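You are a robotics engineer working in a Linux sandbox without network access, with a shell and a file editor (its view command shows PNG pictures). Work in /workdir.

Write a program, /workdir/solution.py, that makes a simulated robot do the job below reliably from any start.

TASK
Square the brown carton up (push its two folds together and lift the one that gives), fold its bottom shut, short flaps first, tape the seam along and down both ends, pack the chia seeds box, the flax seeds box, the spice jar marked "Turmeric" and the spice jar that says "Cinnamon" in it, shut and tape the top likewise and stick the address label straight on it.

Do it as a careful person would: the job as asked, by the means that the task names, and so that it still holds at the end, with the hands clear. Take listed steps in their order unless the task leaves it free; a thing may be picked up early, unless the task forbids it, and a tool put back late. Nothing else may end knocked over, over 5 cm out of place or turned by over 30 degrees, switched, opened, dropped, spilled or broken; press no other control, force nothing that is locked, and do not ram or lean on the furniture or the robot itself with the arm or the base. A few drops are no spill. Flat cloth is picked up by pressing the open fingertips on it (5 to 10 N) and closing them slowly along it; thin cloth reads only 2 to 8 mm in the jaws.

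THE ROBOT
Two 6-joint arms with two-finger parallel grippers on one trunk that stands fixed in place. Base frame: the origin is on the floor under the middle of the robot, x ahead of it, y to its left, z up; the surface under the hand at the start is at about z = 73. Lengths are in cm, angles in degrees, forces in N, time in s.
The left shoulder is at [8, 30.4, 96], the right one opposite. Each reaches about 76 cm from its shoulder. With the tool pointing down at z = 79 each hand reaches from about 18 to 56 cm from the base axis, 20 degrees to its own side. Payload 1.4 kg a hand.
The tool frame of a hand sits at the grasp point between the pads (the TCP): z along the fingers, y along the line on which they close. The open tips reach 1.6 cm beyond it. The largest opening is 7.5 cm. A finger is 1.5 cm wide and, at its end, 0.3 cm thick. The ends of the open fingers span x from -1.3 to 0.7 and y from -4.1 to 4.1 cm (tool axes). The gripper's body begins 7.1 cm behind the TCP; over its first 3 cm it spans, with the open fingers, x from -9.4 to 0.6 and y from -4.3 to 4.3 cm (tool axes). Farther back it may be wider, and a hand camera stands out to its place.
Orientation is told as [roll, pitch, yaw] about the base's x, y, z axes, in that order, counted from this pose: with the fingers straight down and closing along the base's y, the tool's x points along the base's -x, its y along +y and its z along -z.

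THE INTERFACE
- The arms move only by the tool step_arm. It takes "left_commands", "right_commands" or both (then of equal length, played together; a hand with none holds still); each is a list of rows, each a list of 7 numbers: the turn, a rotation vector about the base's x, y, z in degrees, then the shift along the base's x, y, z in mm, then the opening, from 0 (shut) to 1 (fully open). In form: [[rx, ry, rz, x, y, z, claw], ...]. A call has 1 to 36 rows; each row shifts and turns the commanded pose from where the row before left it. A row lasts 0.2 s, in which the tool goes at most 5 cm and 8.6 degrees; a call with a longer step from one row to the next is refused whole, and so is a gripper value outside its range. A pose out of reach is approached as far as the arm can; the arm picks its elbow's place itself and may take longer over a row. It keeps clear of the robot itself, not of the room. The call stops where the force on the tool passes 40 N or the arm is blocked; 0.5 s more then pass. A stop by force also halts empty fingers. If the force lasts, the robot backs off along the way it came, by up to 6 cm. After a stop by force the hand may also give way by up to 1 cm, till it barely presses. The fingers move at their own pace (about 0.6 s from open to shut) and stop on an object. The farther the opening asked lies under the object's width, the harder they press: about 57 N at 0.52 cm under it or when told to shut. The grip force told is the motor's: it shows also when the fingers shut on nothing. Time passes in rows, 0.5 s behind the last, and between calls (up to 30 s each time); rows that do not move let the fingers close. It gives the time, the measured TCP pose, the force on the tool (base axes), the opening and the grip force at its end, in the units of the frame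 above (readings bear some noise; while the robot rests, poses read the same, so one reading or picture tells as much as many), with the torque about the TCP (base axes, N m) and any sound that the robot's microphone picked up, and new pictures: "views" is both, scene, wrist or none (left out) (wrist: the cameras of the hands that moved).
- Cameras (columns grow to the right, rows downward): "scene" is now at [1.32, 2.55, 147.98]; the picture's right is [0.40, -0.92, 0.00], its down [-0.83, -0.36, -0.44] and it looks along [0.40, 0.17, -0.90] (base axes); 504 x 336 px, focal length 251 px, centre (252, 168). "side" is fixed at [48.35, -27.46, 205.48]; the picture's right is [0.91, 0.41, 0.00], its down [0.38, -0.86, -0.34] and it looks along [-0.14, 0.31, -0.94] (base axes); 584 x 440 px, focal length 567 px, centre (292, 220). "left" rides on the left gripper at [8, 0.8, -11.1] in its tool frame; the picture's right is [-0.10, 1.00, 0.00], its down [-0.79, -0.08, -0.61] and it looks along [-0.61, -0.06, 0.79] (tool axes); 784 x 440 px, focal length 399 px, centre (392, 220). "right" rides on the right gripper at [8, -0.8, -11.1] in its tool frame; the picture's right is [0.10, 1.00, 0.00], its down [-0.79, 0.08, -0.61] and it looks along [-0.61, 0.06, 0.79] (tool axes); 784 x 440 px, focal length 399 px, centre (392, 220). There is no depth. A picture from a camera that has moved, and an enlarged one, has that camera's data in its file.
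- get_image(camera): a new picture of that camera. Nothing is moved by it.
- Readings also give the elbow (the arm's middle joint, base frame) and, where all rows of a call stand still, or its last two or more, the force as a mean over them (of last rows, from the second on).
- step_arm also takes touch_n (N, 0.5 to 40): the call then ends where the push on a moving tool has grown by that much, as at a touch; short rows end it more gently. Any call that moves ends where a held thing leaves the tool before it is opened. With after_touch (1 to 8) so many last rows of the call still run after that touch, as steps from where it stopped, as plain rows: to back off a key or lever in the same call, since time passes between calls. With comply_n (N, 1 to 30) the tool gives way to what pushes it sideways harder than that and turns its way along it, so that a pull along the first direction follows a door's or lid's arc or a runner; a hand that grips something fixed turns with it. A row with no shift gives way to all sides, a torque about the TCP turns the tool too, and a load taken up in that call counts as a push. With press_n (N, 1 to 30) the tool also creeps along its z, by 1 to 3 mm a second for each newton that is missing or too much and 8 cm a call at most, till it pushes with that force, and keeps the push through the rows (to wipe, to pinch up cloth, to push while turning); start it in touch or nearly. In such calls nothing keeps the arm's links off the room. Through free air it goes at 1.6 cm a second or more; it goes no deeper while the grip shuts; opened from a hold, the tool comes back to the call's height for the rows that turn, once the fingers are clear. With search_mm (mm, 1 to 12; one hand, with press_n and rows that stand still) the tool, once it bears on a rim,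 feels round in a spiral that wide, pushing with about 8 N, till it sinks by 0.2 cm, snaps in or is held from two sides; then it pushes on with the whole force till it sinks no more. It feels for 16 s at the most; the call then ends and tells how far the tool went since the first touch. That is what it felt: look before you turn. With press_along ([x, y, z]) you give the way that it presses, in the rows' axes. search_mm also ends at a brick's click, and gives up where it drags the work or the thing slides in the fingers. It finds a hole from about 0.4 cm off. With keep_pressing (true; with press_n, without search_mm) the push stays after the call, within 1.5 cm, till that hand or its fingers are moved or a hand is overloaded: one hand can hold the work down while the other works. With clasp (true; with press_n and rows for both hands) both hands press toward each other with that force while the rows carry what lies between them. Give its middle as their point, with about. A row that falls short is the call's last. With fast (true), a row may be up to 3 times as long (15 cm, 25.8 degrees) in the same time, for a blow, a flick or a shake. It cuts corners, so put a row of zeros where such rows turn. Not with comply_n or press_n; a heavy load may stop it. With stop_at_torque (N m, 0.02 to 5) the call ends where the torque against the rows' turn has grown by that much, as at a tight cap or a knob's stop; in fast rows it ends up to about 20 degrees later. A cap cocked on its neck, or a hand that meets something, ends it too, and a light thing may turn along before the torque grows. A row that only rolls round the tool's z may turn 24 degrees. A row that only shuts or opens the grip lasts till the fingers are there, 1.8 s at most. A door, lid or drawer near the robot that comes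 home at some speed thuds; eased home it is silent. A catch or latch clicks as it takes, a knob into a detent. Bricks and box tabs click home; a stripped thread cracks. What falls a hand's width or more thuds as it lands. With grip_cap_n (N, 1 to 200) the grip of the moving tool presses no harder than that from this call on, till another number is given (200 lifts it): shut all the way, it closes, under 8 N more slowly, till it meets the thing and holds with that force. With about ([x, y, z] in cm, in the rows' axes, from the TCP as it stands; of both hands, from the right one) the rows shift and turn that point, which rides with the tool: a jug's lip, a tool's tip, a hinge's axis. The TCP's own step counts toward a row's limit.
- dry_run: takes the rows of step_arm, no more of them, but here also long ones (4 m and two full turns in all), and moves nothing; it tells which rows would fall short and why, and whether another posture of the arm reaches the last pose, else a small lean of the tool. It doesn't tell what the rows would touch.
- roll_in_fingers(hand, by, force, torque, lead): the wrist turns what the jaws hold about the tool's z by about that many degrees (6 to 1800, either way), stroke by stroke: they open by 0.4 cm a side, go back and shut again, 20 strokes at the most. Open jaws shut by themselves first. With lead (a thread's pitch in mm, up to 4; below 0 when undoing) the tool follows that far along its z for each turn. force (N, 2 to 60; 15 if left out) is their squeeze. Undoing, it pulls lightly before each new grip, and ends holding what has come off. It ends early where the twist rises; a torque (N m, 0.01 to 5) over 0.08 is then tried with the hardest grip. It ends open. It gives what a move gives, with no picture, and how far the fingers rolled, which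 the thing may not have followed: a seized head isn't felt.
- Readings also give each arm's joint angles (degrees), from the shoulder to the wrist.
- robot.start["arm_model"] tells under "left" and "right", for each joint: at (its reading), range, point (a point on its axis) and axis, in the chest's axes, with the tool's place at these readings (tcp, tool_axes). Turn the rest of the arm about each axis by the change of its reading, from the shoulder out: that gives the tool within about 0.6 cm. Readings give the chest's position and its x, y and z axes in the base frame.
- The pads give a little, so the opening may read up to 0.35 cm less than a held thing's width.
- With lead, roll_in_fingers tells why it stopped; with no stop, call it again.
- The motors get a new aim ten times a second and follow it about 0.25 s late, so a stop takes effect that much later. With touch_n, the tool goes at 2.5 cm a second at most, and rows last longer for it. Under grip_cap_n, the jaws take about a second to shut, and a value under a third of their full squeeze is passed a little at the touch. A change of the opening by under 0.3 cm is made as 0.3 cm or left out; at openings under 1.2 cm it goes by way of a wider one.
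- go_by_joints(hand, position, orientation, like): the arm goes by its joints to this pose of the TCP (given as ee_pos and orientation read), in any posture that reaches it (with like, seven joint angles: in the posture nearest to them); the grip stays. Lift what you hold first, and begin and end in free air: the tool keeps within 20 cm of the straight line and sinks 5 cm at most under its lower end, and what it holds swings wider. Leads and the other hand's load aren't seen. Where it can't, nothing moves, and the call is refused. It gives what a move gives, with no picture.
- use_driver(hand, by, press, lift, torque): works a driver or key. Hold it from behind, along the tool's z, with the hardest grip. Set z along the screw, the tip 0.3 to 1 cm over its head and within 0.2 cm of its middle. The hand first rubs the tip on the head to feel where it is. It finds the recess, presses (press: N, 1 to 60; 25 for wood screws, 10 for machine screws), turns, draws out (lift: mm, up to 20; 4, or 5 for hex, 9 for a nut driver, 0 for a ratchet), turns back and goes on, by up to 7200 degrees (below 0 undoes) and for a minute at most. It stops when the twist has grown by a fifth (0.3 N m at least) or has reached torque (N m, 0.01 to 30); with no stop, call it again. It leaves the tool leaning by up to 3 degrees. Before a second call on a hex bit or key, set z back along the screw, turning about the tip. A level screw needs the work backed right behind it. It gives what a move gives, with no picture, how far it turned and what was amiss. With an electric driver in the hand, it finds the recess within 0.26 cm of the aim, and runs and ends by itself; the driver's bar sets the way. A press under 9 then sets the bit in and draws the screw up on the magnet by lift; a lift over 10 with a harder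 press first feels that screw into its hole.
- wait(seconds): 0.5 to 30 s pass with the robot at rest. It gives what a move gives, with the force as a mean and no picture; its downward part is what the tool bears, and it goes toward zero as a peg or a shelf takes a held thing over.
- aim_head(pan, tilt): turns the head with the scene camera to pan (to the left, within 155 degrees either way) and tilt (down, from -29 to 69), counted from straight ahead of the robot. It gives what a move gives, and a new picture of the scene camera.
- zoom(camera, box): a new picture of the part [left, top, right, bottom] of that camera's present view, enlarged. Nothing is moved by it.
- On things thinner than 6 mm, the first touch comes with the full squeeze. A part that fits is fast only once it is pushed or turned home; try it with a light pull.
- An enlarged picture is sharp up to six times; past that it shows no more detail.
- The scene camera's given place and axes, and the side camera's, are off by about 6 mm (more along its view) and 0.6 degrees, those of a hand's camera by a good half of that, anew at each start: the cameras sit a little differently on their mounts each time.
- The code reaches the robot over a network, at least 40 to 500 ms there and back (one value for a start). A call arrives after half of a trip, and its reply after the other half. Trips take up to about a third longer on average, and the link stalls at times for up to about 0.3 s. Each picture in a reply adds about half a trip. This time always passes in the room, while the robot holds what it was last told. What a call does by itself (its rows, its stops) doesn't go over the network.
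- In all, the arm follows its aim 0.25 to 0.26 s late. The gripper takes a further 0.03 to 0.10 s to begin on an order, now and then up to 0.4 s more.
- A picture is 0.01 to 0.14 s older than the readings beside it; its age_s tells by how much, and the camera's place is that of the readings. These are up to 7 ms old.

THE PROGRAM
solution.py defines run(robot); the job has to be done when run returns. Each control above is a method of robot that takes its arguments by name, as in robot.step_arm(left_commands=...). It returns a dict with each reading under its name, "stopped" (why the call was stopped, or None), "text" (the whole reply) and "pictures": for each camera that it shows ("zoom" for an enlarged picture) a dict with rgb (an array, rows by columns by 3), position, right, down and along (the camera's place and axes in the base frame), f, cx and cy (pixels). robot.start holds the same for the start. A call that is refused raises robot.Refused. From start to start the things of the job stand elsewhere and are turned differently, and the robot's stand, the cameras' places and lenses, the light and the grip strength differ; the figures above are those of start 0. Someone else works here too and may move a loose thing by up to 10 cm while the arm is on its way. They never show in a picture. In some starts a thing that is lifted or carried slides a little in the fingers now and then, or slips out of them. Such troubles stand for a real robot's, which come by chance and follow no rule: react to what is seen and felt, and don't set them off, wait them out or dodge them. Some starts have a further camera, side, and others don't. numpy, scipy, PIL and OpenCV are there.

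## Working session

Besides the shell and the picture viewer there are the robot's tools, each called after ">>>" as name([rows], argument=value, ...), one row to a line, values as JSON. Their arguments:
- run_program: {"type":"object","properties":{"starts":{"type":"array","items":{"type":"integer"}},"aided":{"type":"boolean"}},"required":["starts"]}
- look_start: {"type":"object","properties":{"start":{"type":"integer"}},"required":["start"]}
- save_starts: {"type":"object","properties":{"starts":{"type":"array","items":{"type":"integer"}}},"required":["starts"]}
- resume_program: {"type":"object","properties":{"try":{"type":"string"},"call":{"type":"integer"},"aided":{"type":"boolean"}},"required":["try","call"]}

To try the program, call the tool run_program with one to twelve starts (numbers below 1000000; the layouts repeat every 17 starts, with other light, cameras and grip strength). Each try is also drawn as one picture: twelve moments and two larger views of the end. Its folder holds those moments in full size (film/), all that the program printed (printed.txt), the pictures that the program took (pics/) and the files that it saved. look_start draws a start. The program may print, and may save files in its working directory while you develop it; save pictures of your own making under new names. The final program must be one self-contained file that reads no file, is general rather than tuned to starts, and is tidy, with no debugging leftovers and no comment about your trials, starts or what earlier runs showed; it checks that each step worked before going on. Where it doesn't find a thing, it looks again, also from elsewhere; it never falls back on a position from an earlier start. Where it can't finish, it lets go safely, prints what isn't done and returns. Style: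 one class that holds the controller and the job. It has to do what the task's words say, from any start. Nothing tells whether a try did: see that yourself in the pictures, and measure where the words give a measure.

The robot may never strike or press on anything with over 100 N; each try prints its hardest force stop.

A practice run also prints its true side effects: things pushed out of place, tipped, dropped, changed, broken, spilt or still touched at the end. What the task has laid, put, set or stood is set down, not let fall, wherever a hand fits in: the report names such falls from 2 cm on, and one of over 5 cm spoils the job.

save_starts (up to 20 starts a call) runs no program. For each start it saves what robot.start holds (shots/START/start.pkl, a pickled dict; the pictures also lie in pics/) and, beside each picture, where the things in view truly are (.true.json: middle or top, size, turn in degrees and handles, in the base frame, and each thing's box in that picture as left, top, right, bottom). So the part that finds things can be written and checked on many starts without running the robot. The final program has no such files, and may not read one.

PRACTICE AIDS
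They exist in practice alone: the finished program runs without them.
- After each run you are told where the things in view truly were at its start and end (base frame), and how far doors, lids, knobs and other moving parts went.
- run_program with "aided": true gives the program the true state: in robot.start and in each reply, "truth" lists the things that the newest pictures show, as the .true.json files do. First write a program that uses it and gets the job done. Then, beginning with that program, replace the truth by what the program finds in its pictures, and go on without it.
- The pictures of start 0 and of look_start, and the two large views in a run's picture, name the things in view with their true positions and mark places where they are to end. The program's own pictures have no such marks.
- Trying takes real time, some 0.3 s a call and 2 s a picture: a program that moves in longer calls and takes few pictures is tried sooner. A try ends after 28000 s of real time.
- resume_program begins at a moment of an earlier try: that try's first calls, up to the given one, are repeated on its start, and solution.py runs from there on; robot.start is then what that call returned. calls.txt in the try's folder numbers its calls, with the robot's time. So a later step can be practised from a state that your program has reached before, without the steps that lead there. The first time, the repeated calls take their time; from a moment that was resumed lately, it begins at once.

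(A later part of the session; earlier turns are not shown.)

View /workdir/view/a.png

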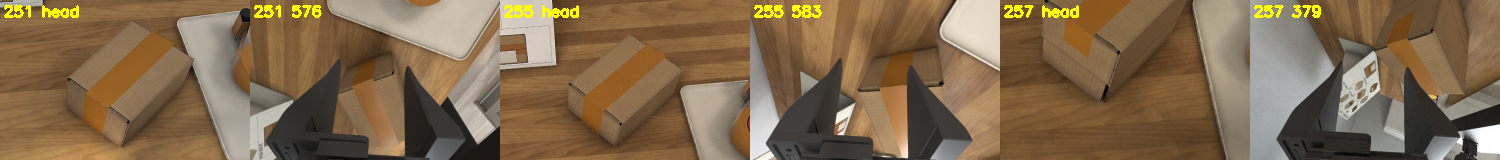

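```bash
cd /workdir && sed -n 1,78p src/f_survey.py; tail -32 runs/143_start251/calls.txt | awk '{printf "%s:%s ",$1,$4}'; echo; ls runs/143_start251/pics | grep png | tail -16 | tr '\n' ' '; echo; ls runs/143_start255/pics | grep png | tail -16 | tr '\n' ' '; sed -n 1,20p tools/data.py
```

```text
    # ------------------------------------------------------------ finding things

    def take_tone_of_wood(self, picture):
        image = top_view(picture, table_grid((24, -70), (72, 45), .5, TABLE))
        self.wood = np.nanmedian(image[abs(image[..., 1] - np.nanpercentile(image[..., 1], 30)) < .06], 0)

    def find_furniture(self, picture):
        """The trays, the table's near edge and the card that stands behind the goods."""
        points = table_grid((16, -80), (80, 60), .5, TABLE + .3)
        image = top_view(picture, points)
        paleness = self.paleness(image)
        wooden = cv2.morphologyEx((abs(paleness) < .35).astype(np.uint8), cv2.MORPH_OPEN, np.ones((3, 3)))
        self.table_edge = np.median(points[wooden.argmax(0), 0, 0][abs(points[0, :, 1] + 18) < 20])
        on_table = np.isfinite(paleness) & (points[..., 0] > self.table_edge)
        places = best_places(np.where(on_table, (abs(paleness - .1) > .45) - .5, -.3), points, TRAY_SIZE, 6, 1.5)
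        fits = [fit_model([picture], tray_model, place, (1.5, 1.5, 4)) for place in places if 25 < place[0] < 64]
        self.solids['trays'] = []
        for side in (1, -1):
            values, quality = max((fit for fit in fits if side * (fit[0][1] + 18) > 0), key=lambda f: f[1], default=(0, 0))
            if quality < .25:
                raise Trouble('did not find the trays')
            self.solids['trays'] += tray_model(values)[1]
        off_trays = np.min([box_distance(points, tray) for tray in self.solids['trays']], 0) > 1
        bright = (paleness > .7) & (image[..., 0] > self.wood[0] - .1) & off_trays & (abs(points[..., 1] - 12) < 18)
        bright = cv2.morphologyEx((bright & (points[..., 0] > 50)).astype(np.uint8), cv2.MORPH_OPEN, np.ones((3, 3)))
        foot = points[bright.argmax(0), np.arange(bright.shape[1])][bright.any(0)]
        self.solids['card'] = []
        if len(foot) > 20:
            half = len(foot) // 2
            steps = foot[half:2 * half] - foot[:half]
            slope = np.median(steps[:, 0] / steps[:, 1])
            frame = standing(np.median(foot[:, 0] - slope * foot[:, 1]), 0, -math.degrees(math.atan(slope)))
            self.solids['card'] = [box(frame, (-.5, foot[0, 1] - 3, 0), (25, 50, 30))]

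    def find_flat_carton(self, picture):
        self.take_tone_of_wood(picture)
        points = table_grid((18, -60), (76, 20), .4, TABLE + .8)
        paleness = self.paleness(top_view(picture, points))
        evidence = np.where(paleness > .65, -.1, paleness.clip(-.2, .4))
        guesses = [(x - WIDTH / 2 * cos(yaw - half_turn), y - WIDTH / 2 * sin(yaw - half_turn), yaw - half_turn)
                   for x, y, yaw in best_places(evidence, points, (LENGTH + WIDTH, HEIGHT + 2 * FLAP), 2)
                   for half_turn in (0, 180)]
        values, quality = fit_best([picture], lambda v: outline(carton_solids(lying_carton(*v, 2))), guesses,
                                   (1, 1, 4), keep=2)
        if quality < .2:
            raise Trouble('did not find the carton')
        self.carton = lying_carton(*values, 2)

    def find_gun(self, picture):
        points = table_grid((18, -80), (76, -20), .4, GUN_LEVEL)
        orange = np.interp(self.paleness(top_view(picture, points)), (-1, -.4), (1, 0)).astype(np.float32)
        (x, y, _), = best_places(orange, points, (11, 11), 1, yaws=[0])
        guesses = [(*(x, y) - apply(turn(Z, yaw), ROLL)[:2], yaw) for yaw in range(-60, 61, 12)]
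        values, quality = fit_best([picture], lying_gun_model, guesses, (1.5, 1.5, 5))
        if quality < .35:
            raise Trouble('did not find the tape gun')
        self.things['tape gun'] = values
        self.solids['tape gun'] = gun_solids(standing(*values, GUN_LEVEL))

    def floor_at(self, x, y):
        """The level on which things stand at these places."""
        points = np.stack(np.broadcast_arrays(x, y, TRAY_FLOOR), -1)
        return np.where(box_distance(points.reshape(-1, 3), self.solids['trays'][0]) < 0, TRAY_FLOOR, TABLE).reshape(np.shape(x))

    def place_of(self, name):
        """A frame in the middle of a thing's foot."""
        x, y, yaw = self.things[name]
        return standing(x, y, yaw, self.floor_at(x, y))

    def model_of(self, name, near, size=None):
        floor = self.floor_at(*near[:2])
        return lambda values: THINGS[name][1](values, floor, size or self.sizes[name])

    def note_thing(self, name, values):
        self.things[name] = values
        self.solids[name] = (self.model_of(name, values)(values)[1] if name == 'label'
                             else [slab(self.place_of(name), self.sizes[name])])
550:step_arm 551:step_arm 552:step_arm 553:step_arm 554:step_arm 555:step_arm 556:step_arm 557:zoom 558:zoom 559:zoom 560:zoom 561:zoom 562:step_arm 563:step_arm 564:get_image 565:step_arm 566:step_arm 567:step_arm 568:zoom 569:step_arm 570:step_arm 571:step_arm 572:step_arm 573:step_arm 574:step_arm 575:step_arm 576:step_arm 577:step_arm 578:zoom 579:zoom 580:zoom 581:zoom 
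580_left.png 581_zoom.png 589_zoom.png 603_zoom.png 604_zoom.png 614_zoom.png 615_zoom.png 616_zoom.png 617_zoom.png 618_zoom.png 621_right.png 625_zoom.png 636_zoom.png 637_zoom.png 638_zoom.png 639_zoom.png 
548_zoom.png 578_zoom.png 579_zoom.png 583_right.png 587_left.png 588_zoom.png 596_zoom.png 611_zoom.png 612_zoom.png 622_zoom.png 623_zoom.png 624_zoom.png 627_right.png 631_zoom.png 642_zoom.png 643_zoom.png from S import *
import re
def samples(run):
    """(bot, picture, logged fit, truth text) for each logged measurement of the carton"""
    calls=[l.split()[-1] for l in open(f'runs/{run}/calls.txt')]
    Z_=sorted(int(f.split('/')[-1].split('_')[0]) for f in glob.glob(f'runs/{run}/pics/*_zoom.png'))
    zi=np.cumsum([c=='zoom' for c in calls])-1
    sts=sorted(int(f.split('st_')[-1][:4]) for f in glob.glob(f'runs/{run}/st_*'))
    for l in open(f'runs/{run}/log.txt'):
        m=re.match(r'\s+(m|SEARCH) q=(\S+) at \[(.*?)\] yaw (\S+) skew (\S+) up \[(.*?)\] \[(\d+)\](.*)',l)
        if not m: continue
        n=int(m[7]); k=n-2 if calls[n-1]!='zoom' else n-1; N=[]
        while calls[k]=='zoom': N.insert(0,Z_[zi[k]]); k-=1
        N=N[-4:] if len(N)>5 or m[1]=="SEARCH" else N
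        if not N: continue
        st=max(s for s in sts if s<=n or s==sts[0]); b=bot(run,st); stage=sts.index(max([s for s in sts if s<n] or sts[:1]))+1
        p=np.array(m[3].split(),float); yaw=float(m[4]); lying=abs(p[2]-79.85)<.3
        f=shift(p)@turn(Z,yaw)@(turn(X,90) if lying else np.eye(4))
        b.carton=dict(frame=f,skew=float(m[5]),upper=np.array(m[6].split(),float),lower=np.full(4,90.*(stage>=6 and (lying or p[2]<80))))
        yield b,mosaic(run,N,b),dict(run=run,call=n,q=float(m[2]),kind=m[1],truth=m[8],stage=stage)
```

```bash
cd /workdir && grep -n "def mosaic" -A16 S.py lib.py | cut -c1-220 | head -24; grep -n "def look\b\|def look(" -A16 src/*.py | cut -d- -f3- | cut -c1-160; grep -n "def paleness" -A6 src/*.py | cut -d- -f3-; grep -n "def fit_best" -A12 src/b_vision.py
```

```text
S.py:40:def mosaic(run, numbers, b=None):
S.py-41-    """stitches stored zoom tiles (picture numbers) as photo() does"""
S.py-42-    T=[loadpic(f'/workdir/runs/{run}/pics/{n:03d}_zoom.png') for n in numbers]
S.py-43-    cx=max(t['cx'] for t in T); cy=max(t['cy'] for t in T); h,w=T[0]['rgb'].shape[:2]
S.py-44-    O=[(int(round(cx-t['cx'])),int(round(cy-t['cy']))) for t in T]
S.py-45-    im=np.full((max(o[1] for o in O)+h,max(o[0] for o in O)+w,3),np.nan,np.float32)
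S.py-46-    for t,(l,u) in zip(T,O):
S.py-47-        part=t['rgb'].astype(np.float32); win=im[u:u+h,l:l+w]; sh=(win.max(-1)<245)&(part.max(-1)<245)
S.py-48-        win[:]=part*win[sh].sum(0)/part[sh].sum(0) if sh.sum()>50 else part
S.py-49-    im*=min(1.6,235/np.percentile(im,99.5)); p=dict(T[0],rgb=im.clip(0,255).astype(np.uint8),cx=cx,cy=cy)
S.py-50-    return seen_from(p,camera_pose(p)@b.head_error) if b else p
S.py-51-def bot(run, call):
S.py-52-    b=Dev(Still(0)); d=fetch(glob.glob(f'/workdir/runs/{run}/st_{call:04d}*')[0]); b.__dict__.update(d); return b
src/f_survey.py:155:    def look(self, points, scale=3):
        """A picture of the points from the head that knows what hides them."""
        balls = [self.balls(hand, self.hand_angles(hand), self.width(hand)) for hand in SIDE]
        return dict(self.photo(points, scale), balls=tuple(np.concatenate(part) for part in zip(*balls)))

    def clear_view(self, points):
        """Takes the arms out of the head's sight of the points."""
        for hand in SIDE:
            centres, radii = self.balls(hand)
            if hidden(self.head['position'], points, [], (centres, radii + 1.5)).any():
                self.park(hand)

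    def for_carton(self, picture):
        """The picture with what else stands in it, its tape, and each pixel's likeness: 1 for card or tape, -1 for table.

        Card is paler than the wood or, where warm sunlight gives it the wood's hue, much lighter.
        """
src/e_calibrate.py:93:    def paleness(self, image):
        """0 for the table's wood, about .35 for the carton and 1 for the trays."""
        return (image[..., 1] - self.wood[1]) / .57
129:def fit_best(pictures, model, guesses, spread, keep=3, blurs=(.7, .35, .18, .08)):
130-    """Fits from many guesses roughly, and from the best of those finely."""
131-    rough = sorted((fit_model(pictures, model, guess, spread, blurs[:2]) for guess in guesses), key=lambda f: -f[1])
132-    return max((fit_model(pictures, model, values, np.array(spread) / 3, blurs[1:]) for values, _ in rough[:keep]),
133-               key=lambda fit: fit[1])
134-
135-
136-def silhouette(picture, solids):
137-    mask = np.zeros(picture['rgb'].shape[:2], np.uint8)
138-    for solid in solids:
139-        cv2.fillConvexPoly(mask, cv2.convexHull((8 * project(picture, corners(solid))).astype(np.int32)), 1, shift=3)
140-    return mask > 0
141-
```

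```bash
cd /workdir && cat > /tmp/g.py <<'EOF'
from S import *
import glob
ims=[]
for run,N,ref in (('143_start251',[615,616,617,618],'137_start234'),('143_start255',[623,624],'142_start238'),('143_start251',[636,637,638,639],'137_start234')):
    st=sorted(int(f.split('st_')[-1][:4]) for f in glob.glob(f'/workdir/runs/{ref}/st_*'))[-3]
    b=bot(ref,st); p=mosaic(run,N); w0=b.wood.copy(); b.take_tone_of_wood(p)
    points = table_grid((18, -80), (76, -20), .4, GUN_LEVEL)
    pal=b.paleness(top_view(p, points))
    orange = np.interp(pal, (-1, -.4), (1, 0)).astype(np.float32)
    (x, y, _), = best_places(orange, points, (11, 11), 1, yaws=[0])
    guesses = [(*(x, y) - apply(turn(Z, yaw), ROLL)[:2], yaw) for yaw in range(-60, 61, 12)]
    rough=[fit_model([p], lying_gun_model, g, (1.5,1.5,5), (.7,.35)) for g in guesses]
    print(run,np.round(w0,2),np.round(b.wood,2),np.round([x,y],1),'rest',np.round(b.gun_rest,1),[(int(v[2]),round(float(q),2)) for v,q in rough])
    v,q=fit_best([p], lying_gun_model, guesses, (1.5, 1.5, 5)); print('  ',np.round(v,1),round(q,2), np.isnan(orange).mean())
    a=cv2.resize(p['rgb'],(int(300*p['rgb'].shape[1]/p['rgb'].shape[0]),300)); o=cv2.resize((np.nan_to_num(orange,nan=.2)*255).astype(np.uint8)[::-1,::-1],(300,300))
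    ims+= [a,np.dstack([o]*3)]
cv2.imwrite('/workdir/view/a.png',np.hstack(ims[:4])[...,::-1])
EOF
./py /tmp/g.py
```

```text
143_start251 [ 4.86 -0.66  0.09] [ 4.62 -0.68  0.07] [ 54.  -24.8] rest [ 46.5 -46.9  35. ] [(-63, 0.11), (-46, 0.17), (-40, 0.19), (-26, 0.12), (-12, 0.09), (2, 0.07), (13, 0.13), (23, 0.1), (31, 0.1), (43, 0.11), (56, 0.08)]
   [ 53.2 -21.  -40.9] 0.12 0.0
143_start255 [ 4.75 -0.62  0.06] [ 4.57 -0.75  0.06] [ 54.  -20.4] rest [ 33.  -45.2  15. ] [(-58, 0.13), (-46, 0.15), (-39, 0.16), (-27, 0.13), (-13, 0.1), (-2, 0.06), (14, 0.06), (23, 0.08), (33, 0.09), (48, 0.12), (57, 0.12)]
   [ 52.5 -17.7 -38.6] 0.13 0.020597701149425288
143_start251 [ 4.86 -0.66  0.09] [ 4.62 -0.68  0.07] [ 53.6 -46. ] rest [ 46.5 -46.9  35. ] [(-59, 0.36), (-48, 0.36), (-35, 0.37), (-22, 0.4), (-8, 0.45), (3, 0.61), (4, 0.61), (24, 0.4), (37, 0.4), (47, 0.39), (60, 0.4)]
   [ 49.1 -46.    4.1] 0.61 0.0
```

View /workdir/view/a.png

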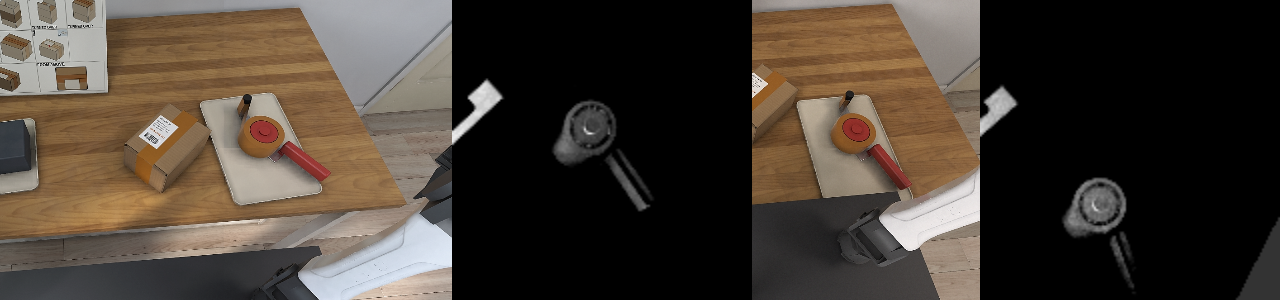

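```bash
cd /workdir && grep -n "def best_places" -A24 src/b_vision.py | cut -d- -f2-; grep -n "def fit_model" -A28 src/b_vision.py | cut -d- -f2- | head -34
```

```text
242:def best_places(evidence, points, size, count, against=2.5, yaws=range(0, 180, 5)):
    """Where (x, y, yaw) a rectangle covers more of the evidence than a band around it does."""
    pitch = points[1, 0, 0] - points[0, 0, 0]
    reach = int((np.hypot(*size) / 2 + against) / pitch) + 1
    u, v = np.mgrid[-reach:reach + 1, -reach:reach + 1] * pitch
    scores = []
    for yaw in yaws:
        beyond = np.maximum(abs(u * cos(yaw) + v * sin(yaw)) - size[0] / 2, abs(v * cos(yaw) - u * sin(yaw)) - size[1] / 2)
        inside, band = beyond < 0, (beyond >= 0) & (beyond < against)
        kernel = inside / inside.sum() - band / band.sum()
        scores.append(cv2.filter2D(np.nan_to_num(evidence).astype(np.float32), -1, kernel.astype(np.float32)))
    scores, places = np.array(scores), []
    for _ in range(count):
        k, i, j = np.unravel_index(scores.argmax(), scores.shape)
        places.append(np.array([*points[i, j, :2], yaws[k]]))
        scores[:, np.linalg.norm(points - points[i, j], axis=-1) < .8 * min(size)] = -9
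    return places


103:def fit_model(pictures, model, guess, spread, blurs=(.7, .35, .18, .08), pull=.01):
    """Moves a model's values, each within about its spread, until its edges lie on those of the pictures.

    The model turns values into edges and the boxes that hide them. Returns the values and a score up to 1.
    """
    random = np.random.default_rng(0)
    guess, spread = np.array(guess, float), np.array(spread, float)
    values, reach, quality = guess, .8, 0
    for blur in blurs:
        scorers = [edge_scorer(picture, model, values, spread, blur) for picture in pictures]
        total = sum(weight for _, weight in scorers) + 10
        best, scatter = np.zeros(len(guess)), np.full(len(guess), reach)
        for count in (900, 300, 300, 200, 200, 200):
            trials = random.normal(size=(count, len(guess))) * scatter
            alone = np.eye(len(guess))[random.integers(len(guess), size=count // 3)]
            trials[:count // 3] = alone * random.normal(size=alone.shape) * reach
            trials[0] = 0
            trials += best
            scores = sum(score(trials) for score, _ in scorers) / total
            order = np.argsort(pull * ((trials + (values - guess) / spread)**2).sum(1) - scores)[:12]
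            best, quality = trials[order[0]], scores[order[0]]
            scatter = np.minimum(trials[order].std(0) + .1 * scatter, .8 * scatter)
        values, reach = values + best * spread, reach * .45
    return values, quality


def fit_best(pictures, model, guesses, spread, keep=3, blurs=(.7, .35, .18, .08)):
    """Fits from many guesses roughly, and from the best of those finely."""
    rough = sorted((fit_model(pictures, model, guess, spread, blurs[:2]) for guess in guesses), key=lambda f: -f[1])
```

```bash
cd /workdir && cat > /tmp/e.py <<'EOF'
from tools.ed import sub
sub('src/f_survey.py', """    def find_gun(self, picture):
""", """    def find_gun(self, picture):
        \"\"\"Tries the gun's outline on the most orange places: its roll is one of them, the carton's tape another.\"\"\"
""")
sub('src/f_survey.py', """        (x, y, _), = best_places(orange, points, (11, 11), 1, yaws=[0])
        guesses = [(*(x, y) - apply(turn(Z, yaw), ROLL)[:2], yaw) for yaw in range(-60, 61, 12)]
        values, quality = fit_best([picture], lying_gun_model, guesses, (1.5, 1.5, 5))
        if quality < .35:
            raise Trouble('did not find the tape gun')
        self.things['tape gun'] = values
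        self.solids['tape gun'] = gun_solids(standing(*values, GUN_LEVEL))
""", """        for x, y, _ in best_places(orange, points, (11, 11), 3, yaws=[0]):
            guesses = [(*(x, y) - apply(turn(Z, yaw), ROLL)[:2], yaw) for yaw in range(-60, 61, 12)]
            values, quality = fit_best([picture], lying_gun_model, guesses, (1.5, 1.5, 5))
            if quality > .35:
                self.things['tape gun'], self.solids['tape gun'] = values, gun_solids(standing(*values, GUN_LEVEL))
                return
        raise Trouble('did not find the tape gun')
""")
sub('src/m_job.py', """                self.note('TROUBLE', trouble)
""", """                print(f'Setback: {trouble}.')
                self.note('TROUBLE', trouble)
""")
EOF
PYTHONPATH=. python3 /tmp/e.py && ./build dev/all.py && cat > /tmp/g.py <<'EOF'
from S import *
import glob
for run,N,ref in (('143_start251',[615,616,617,618],'137_start234'),('143_start255',[623,624],'142_start238'),('143_start251',[636,637,638,639],'137_start234')):
    st=sorted(int(f.split('st_')[-1][:4]) for f in glob.glob(f'/workdir/runs/{ref}/st_*'))[-3]
    b=bot(ref,st); p=mosaic(run,N); b.take_tone_of_wood(p); CartonPacker.find_gun(b,p); print(run,np.round(b.things['tape gun'],1),np.round(b.gun_rest,1))
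EOF
./py /tmp/g.py; for d in runs/142_start* runs/143_start*; do echo -n "${d#runs/} "; awk '$4=="get_image" && $1>75{printf "%s ",$1}' $d/calls.txt; echo; done
```

```text
143_start251 [ 47.  -49.   34.8] [ 46.5 -46.9  35. ]
143_start255 [ 31.9 -44.7  20.8] [ 33.  -45.2  15. ]
143_start251 [ 49.1 -46.    4.1] [ 46.5 -46.9  35. ]
142_start237 284 312 335 358 380 509 513 
142_start238 303 330 353 370 393 415 547 551 
142_start239 285 318 357 381 404 533 537 
142_start240 305 333 351 374 397 419 551 556 
142_start241 294 322 345 369 393 410 432 564 569 
142_start242 278 306 329 352 371 393 521 526 
142_start243 316 345 368 392 415 542 547 
142_start244 294 322 345 368 390 516 520 
142_start245 295 323 346 369 391 520 525 
142_start246 290 318 341 365 388 517 522 
142_start247 303 331 370 393 415 547 551 
142_start248 309 337 360 384 407 538 543 
143_start249 346 374 413 436 459 482 504 633 637 
143_start250 322 350 373 396 418 544 548 
143_start251 292 320 343 367 389 520 524 564 
143_start252 300 328 351 374 397 532 537 
143_start253 282 310 330 353 376 395 417 435 566 571 
143_start254 317 345 368 391 414 436 562 567 
143_start255 284 311 335 352 375 397 526 530 569 
143_start256 282 310 349 372 391 414 544 548 
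143_start257 329 357 375 399 422 444 578 582 
143_start258 302 342 365 388 406 429 560 565 
143_start259 310 338 361 384 403 425 556 560 
143_start260 318 347 371 394 418 440 569 573 
```

```bash
cd /workdir; ./build && python3 tools/lint.py && cp solution.py /tmp/final_144.py && md5sum solution.py && grep -n "print(" solution.py
```

```text
lines 2792 over 120: 78 over 130: 0 over 140: 0
['print(']
04487b2b384a999c78211b2209831a4f  solution.py
2777:                print(f'Setback: {trouble}.')
2786:                print(f'Gave up: {trouble}. Not done:', ', '.join(name for name, _ in steps[index:]))
2788:        print('The carton is packed, taped and labelled.')
```

>>> run_program(starts=[261,262,263,264,265,266,267,268,269,270,271,272])

```text
start 261: the program ran to its end; ended at 1807 s after 590 calls; force stops 0; side effects: none; picture: runs/144_start261/film.png
truly, at the start (base frame, cm): brown carton middle [44.8, -28.2, 73.2], turned 29.0 degrees; chia seeds box middle [45.8, 25.5, 77.2], turned -154.0 degrees; brown carton inside top [46.8, -31.9, 79.8], turned 29.0 degrees; flax seeds box middle [35.9, 21.4, 77.2], turned -163.0 degrees; spice jar middle [42.4, 33.2, 77.0], turned -148.0 degrees; spice jar middle [32.7, 29.3, 77.0], turned -166.0 degrees; address label middle [44.8, 14.1, 81.0], turned -158.0 degrees; lid middle [32.7, 29.3, 79.9], turned -166.0 degrees; lid middle [42.4, 33.2, 79.9], turned -148.0 degrees; brown carton left top flap middle [38.9, -22.6, 73.8], turned to 0.0 degrees (shut 90.0, open 0.0); brown carton front top flap middle [40.9, -21.0, 73.2], turned to 0.0 degrees (shut 90.0, open 0.0); brown carton left wall middle [42.6, -29.4, 73.8], turned to 2.0 degrees (shut 90.0, open 0.0); brown carton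 back top flap middle [52.3, -14.8, 74.0], turned to 0.0 degrees (shut 90.0, open 0.0); brown carton right top flap middle [54.7, -13.9, 73.4], turned to -0.0 degrees (shut 90.0, open 0.0); label feeder middle [46.3, 10.6, 77.2], turned -158.0 degrees; brown carton back wall middle [56.2, -21.9, 74.0], turned to 178.0 degrees (shut 90.0, open 0.0)
truly, at the end (base frame, cm): chia seeds box middle [50.6, -20.3, 77.4], turned -140.0 degrees; brown carton inside top [46.7, -19.2, 73.8], turned -50.0 degrees; flax seeds box middle [46.3, -15.3, 77.4], turned -139.0 degrees; spice jar middle [46.2, -24.0, 77.2], turned -107.0 degrees; spice jar middle [42.1, -18.8, 77.2], turned -137.0 degrees; address label middle [49.1, -17.0, 83.0], turned -140.0 degrees; red tape gun middle [44.3, -57.0, 76.4], turned -8.0 degrees; parcel fittings tray middle [44.5, -57.4, 73.4], turned -98.0 degrees; brown carton back wall middle [41.6, -23.6, 78.0], turned to 90.5 degrees (shut 90.0, open 0.0); brown carton back top flap middle [44.2, -21.5, 82.8], turned to 90.2 degrees (shut 90.0, open 0.0)
truly, parts that move: brown carton left top flap turns from 90 (shut) to 0 (open) degrees: 0 at the start, 0 to 100 on the way, 89.9 at the end; brown carton front top flap turns from 90 (shut) to 0 (open) degrees: 0 at the start, -11.2 to 90.4 on the way, 90.2 at the end; brown carton left wall turns from 90 (shut) to 0 (open) degrees: 2 at the start, 2 to 135 on the way, 89.5 at the end; brown carton back top flap turns from 90 (shut) to 0 (open) degrees: 0 at the start, 0 to 90.4 on the way, 90.2 at the end; brown carton right top flap turns from 90 (shut) to 0 (open) degrees: -0 at the start, -0 to 100.1 on the way, 89.9 at the end; brown carton back wall turns from 90 (shut) to 0 (open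) degrees: 178 at the start, 45 to 178 on the way, 90.5 at the end; brown carton left bottom flap turns from 90 (shut) to 0 (open) degrees: 0 at the start, 0 to 110.3 on the way, 89.6 at the end; brown carton front bottom flap turns from 90 (shut) to 0 (open) degrees: 0 at the start, -0.1 to 90.4 on the way, 90 at the end
The carton is packed, taped and labelled.

start 262: the program ran to its end; ended at 1496 s after 557 calls; force stops 0; side effects: none; picture: runs/144_start262/film.png
truly, at the start (base frame, cm): brown carton middle [34.3, -18.7, 73.2], turned -83.0 degrees; chia seeds box middle [34.0, 18.4, 77.2], turned -86.0 degrees; brown carton inside top [30.1, -19.3, 79.8], turned -83.0 degrees; flax seeds box middle [34.1, 7.7, 77.2], turned -95.0 degrees; spice jar middle [25.5, 18.2, 77.0], turned -80.0 degrees; spice jar middle [25.6, 7.7, 77.0], turned -98.0 degrees; address label middle [44.1, 13.3, 81.0], turned -90.0 degrees; brown carton left wall middle [34.0, -16.2, 73.8], turned to 2.0 degrees (shut 90.0, open 0.0); brown carton left bottom flap middle [26.3, -17.2, 73.8], turned to 0.0 degrees (shut 90.0, open 0.0); brown carton front bottom flap middle [26.2, -19.7, 73.2], turned to 0.0 degrees (shut 90.0, open 0.0); brown carton left top flap middle [41.7, -15.3, 73.8], turned to 0.0 degrees (shut 90.0, open 0.0); brown carton front top flap middle [42.4, -17.7, 73.2], turned to 0.0 degrees (shut 90.0, open 0.0); lid middle [25.6, 7.7, 79.9], turned -98.0 degrees; brown carton back wall middle [35.9, -31.6, 74.0], turned to 178.0 degrees (shut 90.0, open 0.0); brown carton back bottom flap middle [27.8, -32.6, 74.0], turned to 0.0 degrees (shut 90.0, open 0.0); brown carton back top flap middle [44.0, -30.6, 74.0], turned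 to 0.0 degrees (shut 90.0, open 0.0)
truly, at the end (base frame, cm): chia seeds box middle [50.4, -20.2, 77.4], turned 41.0 degrees; brown carton inside top [46.6, -19.1, 73.8], turned -49.0 degrees; flax seeds box middle [46.3, -15.3, 77.4], turned 41.0 degrees; spice jar middle [46.1, -23.8, 77.2], turned 7.0 degrees; spice jar middle [42.3, -19.0, 77.2], turned -117.0 degrees; address label middle [45.2, -22.2, 83.0], turned -138.0 degrees; red tape gun middle [38.2, -56.1, 76.4], turned 0.0 degrees; parcel fittings tray middle [38.6, -56.3, 73.4], turned -90.0 degrees; brown carton back wall middle [41.6, -23.5, 78.0], turned to 90.3 degrees (shut 90.0, open 0.0); brown carton back top flap middle [44.1, -21.4, 82.8], turned to 90.3 degrees (shut 90.0, open 0.0)
truly, parts that move: brown carton left wall turns from 90 (shut) to 0 (open) degrees: 2 at the start, 2 to 135 on the way, 89.7 at the end; brown carton left bottom flap turns from 90 (shut) to 0 (open) degrees: 0 at the start, 0 to 109 on the way, 89.6 at the end; brown carton front bottom flap turns from 90 (shut) to 0 (open) degrees: 0 at the start, -0.7 to 90.4 on the way, 90 at the end; brown carton left top flap turns from 90 (shut) to 0 (open) degrees: 0 at the start, 0 to 99.9 on the way, 89.9 at the end; brown carton front top flap turns from 90 (shut) to 0 (open) degrees: 0 at the start, -12.4 to 90.4 on the way, 90.2 at the end; brown carton back wall turns from 90 (shut) to 0 (open) degrees: 178 at the start, 45 to 178 on the way, 90.3 at the end; brown carton back bottom flap turns from 90 (shut) to 0 (open) degrees: 0 at the start, -13 to 90.4 on the way, 90 at the end; brown carton back top flap turns from 90 (shut) to 0 (open) degrees: 0 at the start, 0 to 90.4 on the way, 90.3 at the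 end
The carton is packed, taped and labelled.

start 263: the program ran to its end; ended at 1585 s after 549 calls; force stops 0; side effects: none; picture: runs/144_start263/film.png
truly, at the start (base frame, cm): brown carton middle [35.7, -22.0, 73.2], turned -91.0 degrees; chia seeds box middle [35.7, 9.2, 77.2], turned -81.0 degrees; brown carton inside top [31.5, -22.0, 79.8], turned -91.0 degrees; flax seeds box middle [36.6, -1.5, 77.2], turned -90.0 degrees; spice jar middle [27.2, 8.2, 77.0], turned -75.0 degrees; spice jar middle [28.2, -2.2, 77.0], turned -93.0 degrees; address label middle [46.2, 4.9, 81.0], turned -85.0 degrees; brown carton left wall middle [35.7, -19.5, 73.8], turned to 2.0 degrees (shut 90.0, open 0.0); brown carton left bottom flap middle [28.0, -19.4, 73.8], turned to 0.0 degrees (shut 90.0, open 0.0); brown carton front bottom flap middle [27.5, -21.9, 73.2], turned to 0.0 degrees (shut 90.0, open 0.0); brown carton left top flap middle [43.4, -19.6, 73.8], turned to 0.0 degrees (shut 90.0, open 0.0); lid middle [28.2, -2.2, 79.9], turned -93.0 degrees; brown carton back wall middle [35.5, -35.0, 74.0], turned to 178.0 degrees (shut 90.0, open 0.0); brown carton front top flap middle [43.8, -22.1, 73.2], turned to 0.0 degrees (shut 90.0, open 0.0); brown carton back bottom flap middle [27.4, -34.9, 74.0], turned to 0.0 degrees (shut 90.0, open 0.0); brown carton back top flap middle [43.7, -35.1, 74.0], turned to 0.0 degrees (shut 90.0, open 0.0)
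truly, at the end (base frame, cm): brown carton middle [52.4, -17.4, 78.0], turned -51.0 degrees; chia seeds box middle [50.9, -22.5, 77.4], turned -142.0 degrees; brown carton inside top [47.1, -21.6, 73.8], turned -51.0 degrees; flax seeds box middle [46.8, -17.2, 77.4], turned -141.0 degrees; spice jar middle [46.6, -26.2, 77.2], turned -97.0 degrees; spice jar middle [42.2, -20.8, 77.2], turned -115.0 degrees; address label middle [49.5, -19.8, 83.0], turned -140.0 degrees; red tape gun middle [37.9, -65.1, 76.4], turned 5.0 degrees; parcel fittings tray middle [38.0, -64.2, 73.4], turned -90.0 degrees; brown carton back wall middle [42.0, -25.8, 78.0], turned to 90.6 degrees (shut 90.0, open 0.0); brown carton back top flap middle [44.6, -23.8, 82.8], turned to 90.2 degrees (shut 90.0, open 0.0); lid middle [46.6, -26.2, 80.2], turned -97.0 degrees; lid middle [42.2, -20.8, 80.2], turned -115.0 degrees
truly, parts that move: brown carton left wall turns from 90 (shut) to 0 (open) degrees: 2 at the start, 2 to 135 on the way, 89.4 at the end; brown carton left bottom flap turns from 90 (shut) to 0 (open) degrees: 0 at the start, 0 to 111.2 on the way, 89.6 at the end; brown carton front bottom flap turns from 90 (shut) to 0 (open) degrees: 0 at the start, -0.1 to 90.4 on the way, 90 at the end; brown carton left top flap turns from 90 (shut) to 0 (open) degrees: 0 at the start, 0 to 100 on the way, 89.9 at the end; brown carton back wall turns from 90 (shut) to 0 (open) degrees: 178 at the start, 45 to 178 on the way, 90.6 at the end; brown carton front top flap turns from 90 (shut) to 0 (open) degrees: 0 at the start, -10.1 to 90.4 on the way, 90.3 at the end; brown carton back bottom flap turns from 90 (shut) to 0 (open) degrees: 0 at the start, -13.3 to 90.4 on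 the way, 90 at the end; brown carton back top flap turns from 90 (shut) to 0 (open) degrees: 0 at the start, 0 to 90.4 on the way, 90.2 at the end
The carton is packed, taped and labelled.

start 264: the program ran to its end; ended at 1655 s after 606 calls; force stops 0; side effects: none; picture: runs/144_start264/film.png
truly, at the start (base frame, cm): brown carton middle [42.8, -20.7, 73.2], turned -42.0 degrees; chia seeds box middle [34.0, 11.9, 77.2], turned 4.0 degrees; brown carton inside top [40.0, -23.9, 79.8], turned -42.0 degrees; flax seeds box middle [44.7, 11.9, 77.2], turned -5.0 degrees; spice jar middle [34.3, 3.4, 77.0], turned 10.0 degrees; spice jar middle [44.8, 3.4, 77.0], turned -8.0 degrees; address label middle [39.2, 22.0, 81.0], turned 0.0 degrees; lid middle [34.3, 3.4, 79.9], turned 10.0 degrees; lid middle [44.8, 3.4, 79.9], turned -8.0 degrees; brown carton left wall middle [41.0, -19.0, 73.8], turned to 2.0 degrees (shut 90.0, open 0.0); brown carton left bottom flap middle [35.7, -24.8, 73.8], turned to 0.0 degrees (shut 90.0, open 0.0); brown carton left top flap middle [46.2, -13.3, 73.8], turned to 0.0 degrees (shut 90.0, open 0.0); label feeder middle [39.2, 25.8, 77.2], turned 0.0 degrees; brown carton front bottom flap middle [37.3, -26.7, 73.2], turned to 0.0 degrees (shut 90.0, open 0.0); brown carton front top flap middle [48.3, -14.7, 73.2], turned to 0.0 degrees (shut 90.0, open 0.0); brown carton back wall middle [52.4, -29.5, 74.0], turned to 178.0 degrees (shut 90.0, open 0.0)
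truly, at the end (base frame, cm): chia seeds box middle [50.8, -22.1, 77.4], turned 41.0 degrees; brown carton inside top [47.3, -20.7, 73.8], turned -50.0 degrees; flax seeds box middle [47.0, -16.8, 77.4], turned 39.0 degrees; spice jar middle [46.8, -25.5, 77.2], turned 5.0 degrees; spice jar middle [43.4, -21.5, 77.1], turned 51.0 degrees; address label middle [49.4, -18.2, 83.0], turned -140.0 degrees; red tape gun middle [42.9, -55.5, 76.4], turned 2.0 degrees; parcel fittings tray middle [43.2, -56.3, 73.4], turned -88.0 degrees; label feeder middle [39.2, 25.8, 77.2], turned 0.0 degrees; brown carton back wall middle [42.2, -25.0, 78.0], turned to 90.3 degrees (shut 90.0, open 0.0); brown carton back top flap middle [44.7, -22.9, 82.8], turned to 90.2 degrees (shut 90.0, open 0.0); lid middle [46.8, -25.5, 80.2], turned 5.0 degrees
truly, parts that move: brown carton left wall turns from 90 (shut) to 0 (open) degrees: 2 at the start, 2 to 135 on the way, 89.7 at the end; brown carton left bottom flap turns from 90 (shut) to 0 (open) degrees: 0 at the start, 0 to 108.2 on the way, 89.6 at the end; brown carton left top flap turns from 90 (shut) to 0 (open) degrees: 0 at the start, 0 to 100.1 on the way, 89.8 at the end; brown carton front bottom flap turns from 90 (shut) to 0 (open) degrees: 0 at the start, -0.3 to 90.4 on the way, 90 at the end; brown carton front top flap turns from 90 (shut) to 0 (open) degrees: 0 at the start, -10.6 to 90.4 on the way, 90.2 at the end; brown carton back wall turns from 90 (shut) to 0 (open) degrees: 178 at the start, 45 to 178 on the way, 90.3 at the end; brown carton back bottom flap turns from 90 (shut) to 0 (open) degrees: 0 at the start, -12.1 to 90.4 on the way, 90 at the end; brown carton back top flap turns from 90 (shut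) to 0 (open) degrees: 0 at the start, -0.1 to 90.4 on the way, 90.2 at the end
Setback: an arm was stopped: out of reach.
The carton is packed, taped and labelled.

start 265: the program ran to its end; ended at 1517 s after 559 calls; force stops 0; side effects: none; picture: runs/144_start265/film.png
truly, at the start (base frame, cm): brown carton middle [40.4, -20.5, 73.2], turned -105.0 degrees; chia seeds box middle [41.2, 14.2, 77.2], turned -85.0 degrees; brown carton inside top [36.4, -19.4, 79.8], turned -105.0 degrees; flax seeds box middle [41.4, 3.5, 77.2], turned -94.0 degrees; spice jar middle [32.7, 13.8, 77.0], turned -79.0 degrees; spice jar middle [32.9, 3.3, 77.0], turned -97.0 degrees; address label middle [51.4, 9.2, 81.0], turned -89.0 degrees; brown carton left bottom flap middle [33.6, -16.0, 73.8], turned to 0.0 degrees (shut 90.0, open 0.0); brown carton front bottom flap middle [32.6, -18.3, 73.2], turned to 0.0 degrees (shut 90.0, open 0.0); lid middle [32.9, 3.3, 79.9], turned -97.0 degrees; brown carton left wall middle [41.1, -18.1, 73.8], turned to 2.0 degrees (shut 90.0, open 0.0); brown carton back bottom flap middle [29.1, -30.9, 74.0], turned to 0.0 degrees (shut 90.0, open 0.0); brown carton back wall middle [37.0, -33.0, 74.0], turned to 178.0 degrees (shut 90.0, open 0.0); brown carton left top flap middle [48.6, -20.2, 73.8], turned to 0.0 degrees (shut 90.0, open 0.0); brown carton front top flap middle [48.3, -22.7, 73.2], turned to 0.0 degrees (shut 90.0, open 0.0); brown carton back top flap middle [44.8, -35.2, 74.0], turned to 0.0 degrees (shut 90.0, open 0.0)
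truly, at the end (base frame, cm): chia seeds box middle [50.3, -20.0, 77.4], turned -140.0 degrees; brown carton inside top [46.4, -19.1, 73.8], turned -49.0 degrees; flax seeds box middle [46.1, -15.1, 77.4], turned 40.0 degrees; spice jar middle [45.8, -24.2, 77.2], turned 156.0 degrees; spice jar middle [41.6, -18.2, 77.2], turned -102.0 degrees; address label middle [48.3, -16.9, 83.0], turned -139.0 degrees; red tape gun middle [44.1, -58.3, 76.4], turned 2.0 degrees; parcel fittings tray middle [44.2, -58.4, 73.4], turned -88.0 degrees; brown carton back wall middle [41.4, -23.5, 78.0], turned to 90.4 degrees (shut 90.0, open 0.0); lid middle [45.7, -24.2, 80.2], turned 156.0 degrees; brown carton back top flap middle [43.9, -21.3, 82.8], turned to 90.2 degrees (shut 90.0, open 0.0)
truly, parts that move: brown carton left bottom flap turns from 90 (shut) to 0 (open) degrees: 0 at the start, 0 to 110.5 on the way, 89.6 at the end; brown carton front bottom flap turns from 90 (shut) to 0 (open) degrees: 0 at the start, -1 to 90.4 on the way, 90 at the end; brown carton left wall turns from 90 (shut) to 0 (open) degrees: 2 at the start, 2 to 135 on the way, 89.6 at the end; brown carton back bottom flap turns from 90 (shut) to 0 (open) degrees: 0 at the start, -12.4 to 90.4 on the way, 90 at the end; brown carton back wall turns from 90 (shut) to 0 (open) degrees: 178 at the start, 45 to 178 on the way, 90.4 at the end; brown carton left top flap turns from 90 (shut) to 0 (open) degrees: 0 at the start, 0 to 100.1 on the way, 89.9 at the end; brown carton front top flap turns from 90 (shut) to 0 (open) degrees: 0 at the start, -10.3 to 90.4 on the way, 90.2 at the end; brown carton back top flap turns from 90 (shut) to 0 (open) degrees: 0 at the start, 0 to 90.4 on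 the way, 90.2 at the end
The carton is packed, taped and labelled.

start 266: the program ran to its end; ended at 1548 s after 594 calls; force stops 0; side effects: none; picture: runs/144_start266/film.png
truly, at the start (base frame, cm): brown carton middle [41.4, -8.6, 73.2], turned -72.0 degrees; chia seeds box middle [46.1, 31.5, 77.2], turned -137.0 degrees; brown carton inside top [37.4, -9.9, 79.8], turned -72.0 degrees; flax seeds box middle [37.8, 24.7, 77.2], turned -146.0 degrees; spice jar middle [40.5, 37.9, 77.0], turned -131.0 degrees; spice jar middle [32.4, 31.3, 77.0], turned -149.0 degrees; address label middle [48.4, 20.4, 81.0], turned -141.0 degrees; lid middle [32.4, 31.3, 79.9], turned -149.0 degrees; brown carton left bottom flap middle [33.2, -8.5, 73.8], turned to 0.0 degrees (shut 90.0, open 0.0); brown carton front bottom flap middle [33.6, -11.0, 73.2], turned to 0.0 degrees (shut 90.0, open 0.0); brown carton left wall middle [40.6, -6.2, 73.8], turned to 2.0 degrees (shut 90.0, open 0.0); lid middle [40.5, 37.9, 79.9], turned -131.0 degrees; brown carton left top flap middle [48.0, -3.8, 73.8], turned to 0.0 degrees (shut 90.0, open 0.0); brown carton front top flap middle [49.1, -6.1, 73.2], turned to 0.0 degrees (shut 90.0, open 0.0); brown carton back bottom flap middle [37.5, -23.4, 74.0], turned to 0.0 degrees (shut 90.0, open 0.0); parcel parts tray middle [44.6, 25.1, 73.4], turned -141.0 degrees
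truly, at the end (base frame, cm): chia seeds box middle [50.8, -20.4, 77.4], turned -133.0 degrees; brown carton inside top [46.7, -19.5, 73.8], turned -48.0 degrees; flax seeds box middle [46.4, -15.6, 77.4], turned -139.0 degrees; spice jar middle [46.9, -24.0, 77.2], turned -103.0 degrees; spice jar middle [42.3, -19.0, 77.2], turned -107.0 degrees; address label middle [48.8, -17.2, 83.0], turned -137.0 degrees; red tape gun middle [44.2, -46.0, 76.4], turned 2.0 degrees; parcel fittings tray middle [44.4, -46.3, 73.4], turned -88.0 degrees; brown carton back wall middle [41.8, -23.9, 78.0], turned to 90.3 degrees (shut 90.0, open 0.0); brown carton back top flap middle [44.2, -21.7, 82.8], turned to 90.2 degrees (shut 90.0, open 0.0)
truly, parts that move: brown carton left bottom flap turns from 90 (shut) to 0 (open) degrees: 0 at the start, -0.5 to 106.7 on the way, 89.6 at the end; brown carton front bottom flap turns from 90 (shut) to 0 (open) degrees: 0 at the start, -0.6 to 90.4 on the way, 90 at the end; brown carton left wall turns from 90 (shut) to 0 (open) degrees: 2 at the start, 2 to 135 on the way, 89.7 at the end; brown carton left top flap turns from 90 (shut) to 0 (open) degrees: 0 at the start, 0 to 100.1 on the way, 89.9 at the end; brown carton front top flap turns from 90 (shut) to 0 (open) degrees: 0 at the start, -9.9 to 90.4 on the way, 90.2 at the end; brown carton back bottom flap turns from 90 (shut) to 0 (open) degrees: 0 at the start, -12.4 to 90.4 on the way, 90 at the end; brown carton back wall turns from 90 (shut) to 0 (open) degrees: 178 at the start, 45 to 178 on the way, 90.3 at the end; brown carton back top flap turns from 90 (shut) to 0 (open) degrees: 0 at the start, -0.6 to 90.4 on the way, 90.2 at the end
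Setback: something is in the way of the left hand.
The carton is packed, taped and labelled.

start 267: the program ran to its end; ended at 835 s after 373 calls; force stops 0; side effects: none; picture: runs/144_start267/film.png
truly, at the start (base frame, cm): brown carton middle [40.8, -10.3, 73.2], turned 5.0 degrees; chia seeds box middle [40.4, 27.9, 77.2], turned -20.0 degrees; brown carton inside top [41.2, -14.5, 79.8], turned 5.0 degrees; flax seeds box middle [50.2, 23.5, 77.2], turned -29.0 degrees; spice jar middle [37.2, 20.0, 77.0], turned -14.0 degrees; spice jar middle [46.8, 15.8, 77.0], turned -32.0 degrees; address label middle [49.3, 35.0, 81.0], turned -24.0 degrees; brown carton left top flap middle [37.7, -2.8, 73.8], turned to 0.0 degrees (shut 90.0, open 0.0); brown carton left wall middle [38.3, -10.5, 73.8], turned to 2.0 degrees (shut 90.0, open 0.0); brown carton front top flap middle [40.1, -2.2, 73.2], turned to 0.0 degrees (shut 90.0, open 0.0); brown carton left bottom flap middle [39.0, -18.3, 73.8], turned to 0.0 degrees (shut 90.0, open 0.0); brown carton front bottom flap middle [41.5, -18.4, 73.2], turned to 0.0 degrees (shut 90.0, open 0.0); lid middle [37.2, 20.0, 79.9], turned -14.0 degrees; lid middle [46.8, 15.8, 79.9], turned -32.0 degrees; brown carton back top flap middle [53.1, -1.1, 74.0], turned to 0.0 degrees (shut 90.0, open 0.0); brown carton back wall middle [53.8, -9.2, 74.0], turned to 178.0 degrees (shut 90.0, open 0.0)
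truly, at the end (base frame, cm): brown carton middle [49.4, -8.5, 73.2], turned -95.0 degrees; chia seeds box middle [40.4, 27.9, 77.2], turned -20.0 degrees; brown carton inside top [45.2, -8.1, 79.9], turned -95.0 degrees; flax seeds box middle [50.2, 23.5, 77.2], turned -29.0 degrees; spice jar middle [37.2, 20.0, 77.0], turned -14.0 degrees; spice jar middle [46.8, 15.8, 77.0], turned -32.0 degrees; address label middle [49.3, 35.0, 81.0], turned -24.0 degrees; red tape gun middle [42.9, -46.7, 76.4], turned 3.0 degrees; parcel fittings tray middle [43.0, -47.2, 73.4], turned -87.0 degrees; label feeder middle [50.8, 38.5, 77.2], turned -24.0 degrees; lid middle [37.2, 20.0, 79.9], turned -14.0 degrees
truly, parts that move: brown carton left top flap turns from 90 (shut) to 0 (open) degrees: 0 at the start, 0 to 0.5 on the way, 0.4 at the end; brown carton left wall turns from 90 (shut) to 0 (open) degrees: 2 at the start, 2 to 2 on the way, 2 at the end; brown carton front top flap turns from 90 (shut) to 0 (open) degrees: 0 at the start, 0 to 0 on the way, 0 at the end; brown carton left bottom flap turns from 90 (shut) to 0 (open) degrees: 0 at the start, 0 to 0.5 on the way, 0.5 at the end; brown carton front bottom flap turns from 90 (shut) to 0 (open) degrees: 0 at the start, 0 to 0 on the way, -0 at the end; brown carton back top flap turns from 90 (shut) to 0 (open) degrees: 0 at the start, 0 to 0 on the way, 0 at the end; brown carton back wall turns from 90 (shut) to 0 (open) degrees: 178 at the start, 178 to 178 on the way, 178 at the end; brown carton back bottom flap turns from 90 (shut) to 0 (open) degrees: 0 at the start, 0 to 0.6 on the way, 0.4 at the end
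Setback: did not feel the edge of the flat carton.
Setback: did not feel the edge of the flat carton.
Setback: did not feel the edge of the flat carton.
Setback: did not feel the edge of the flat carton.
Setback: did not feel the edge of the flat carton.
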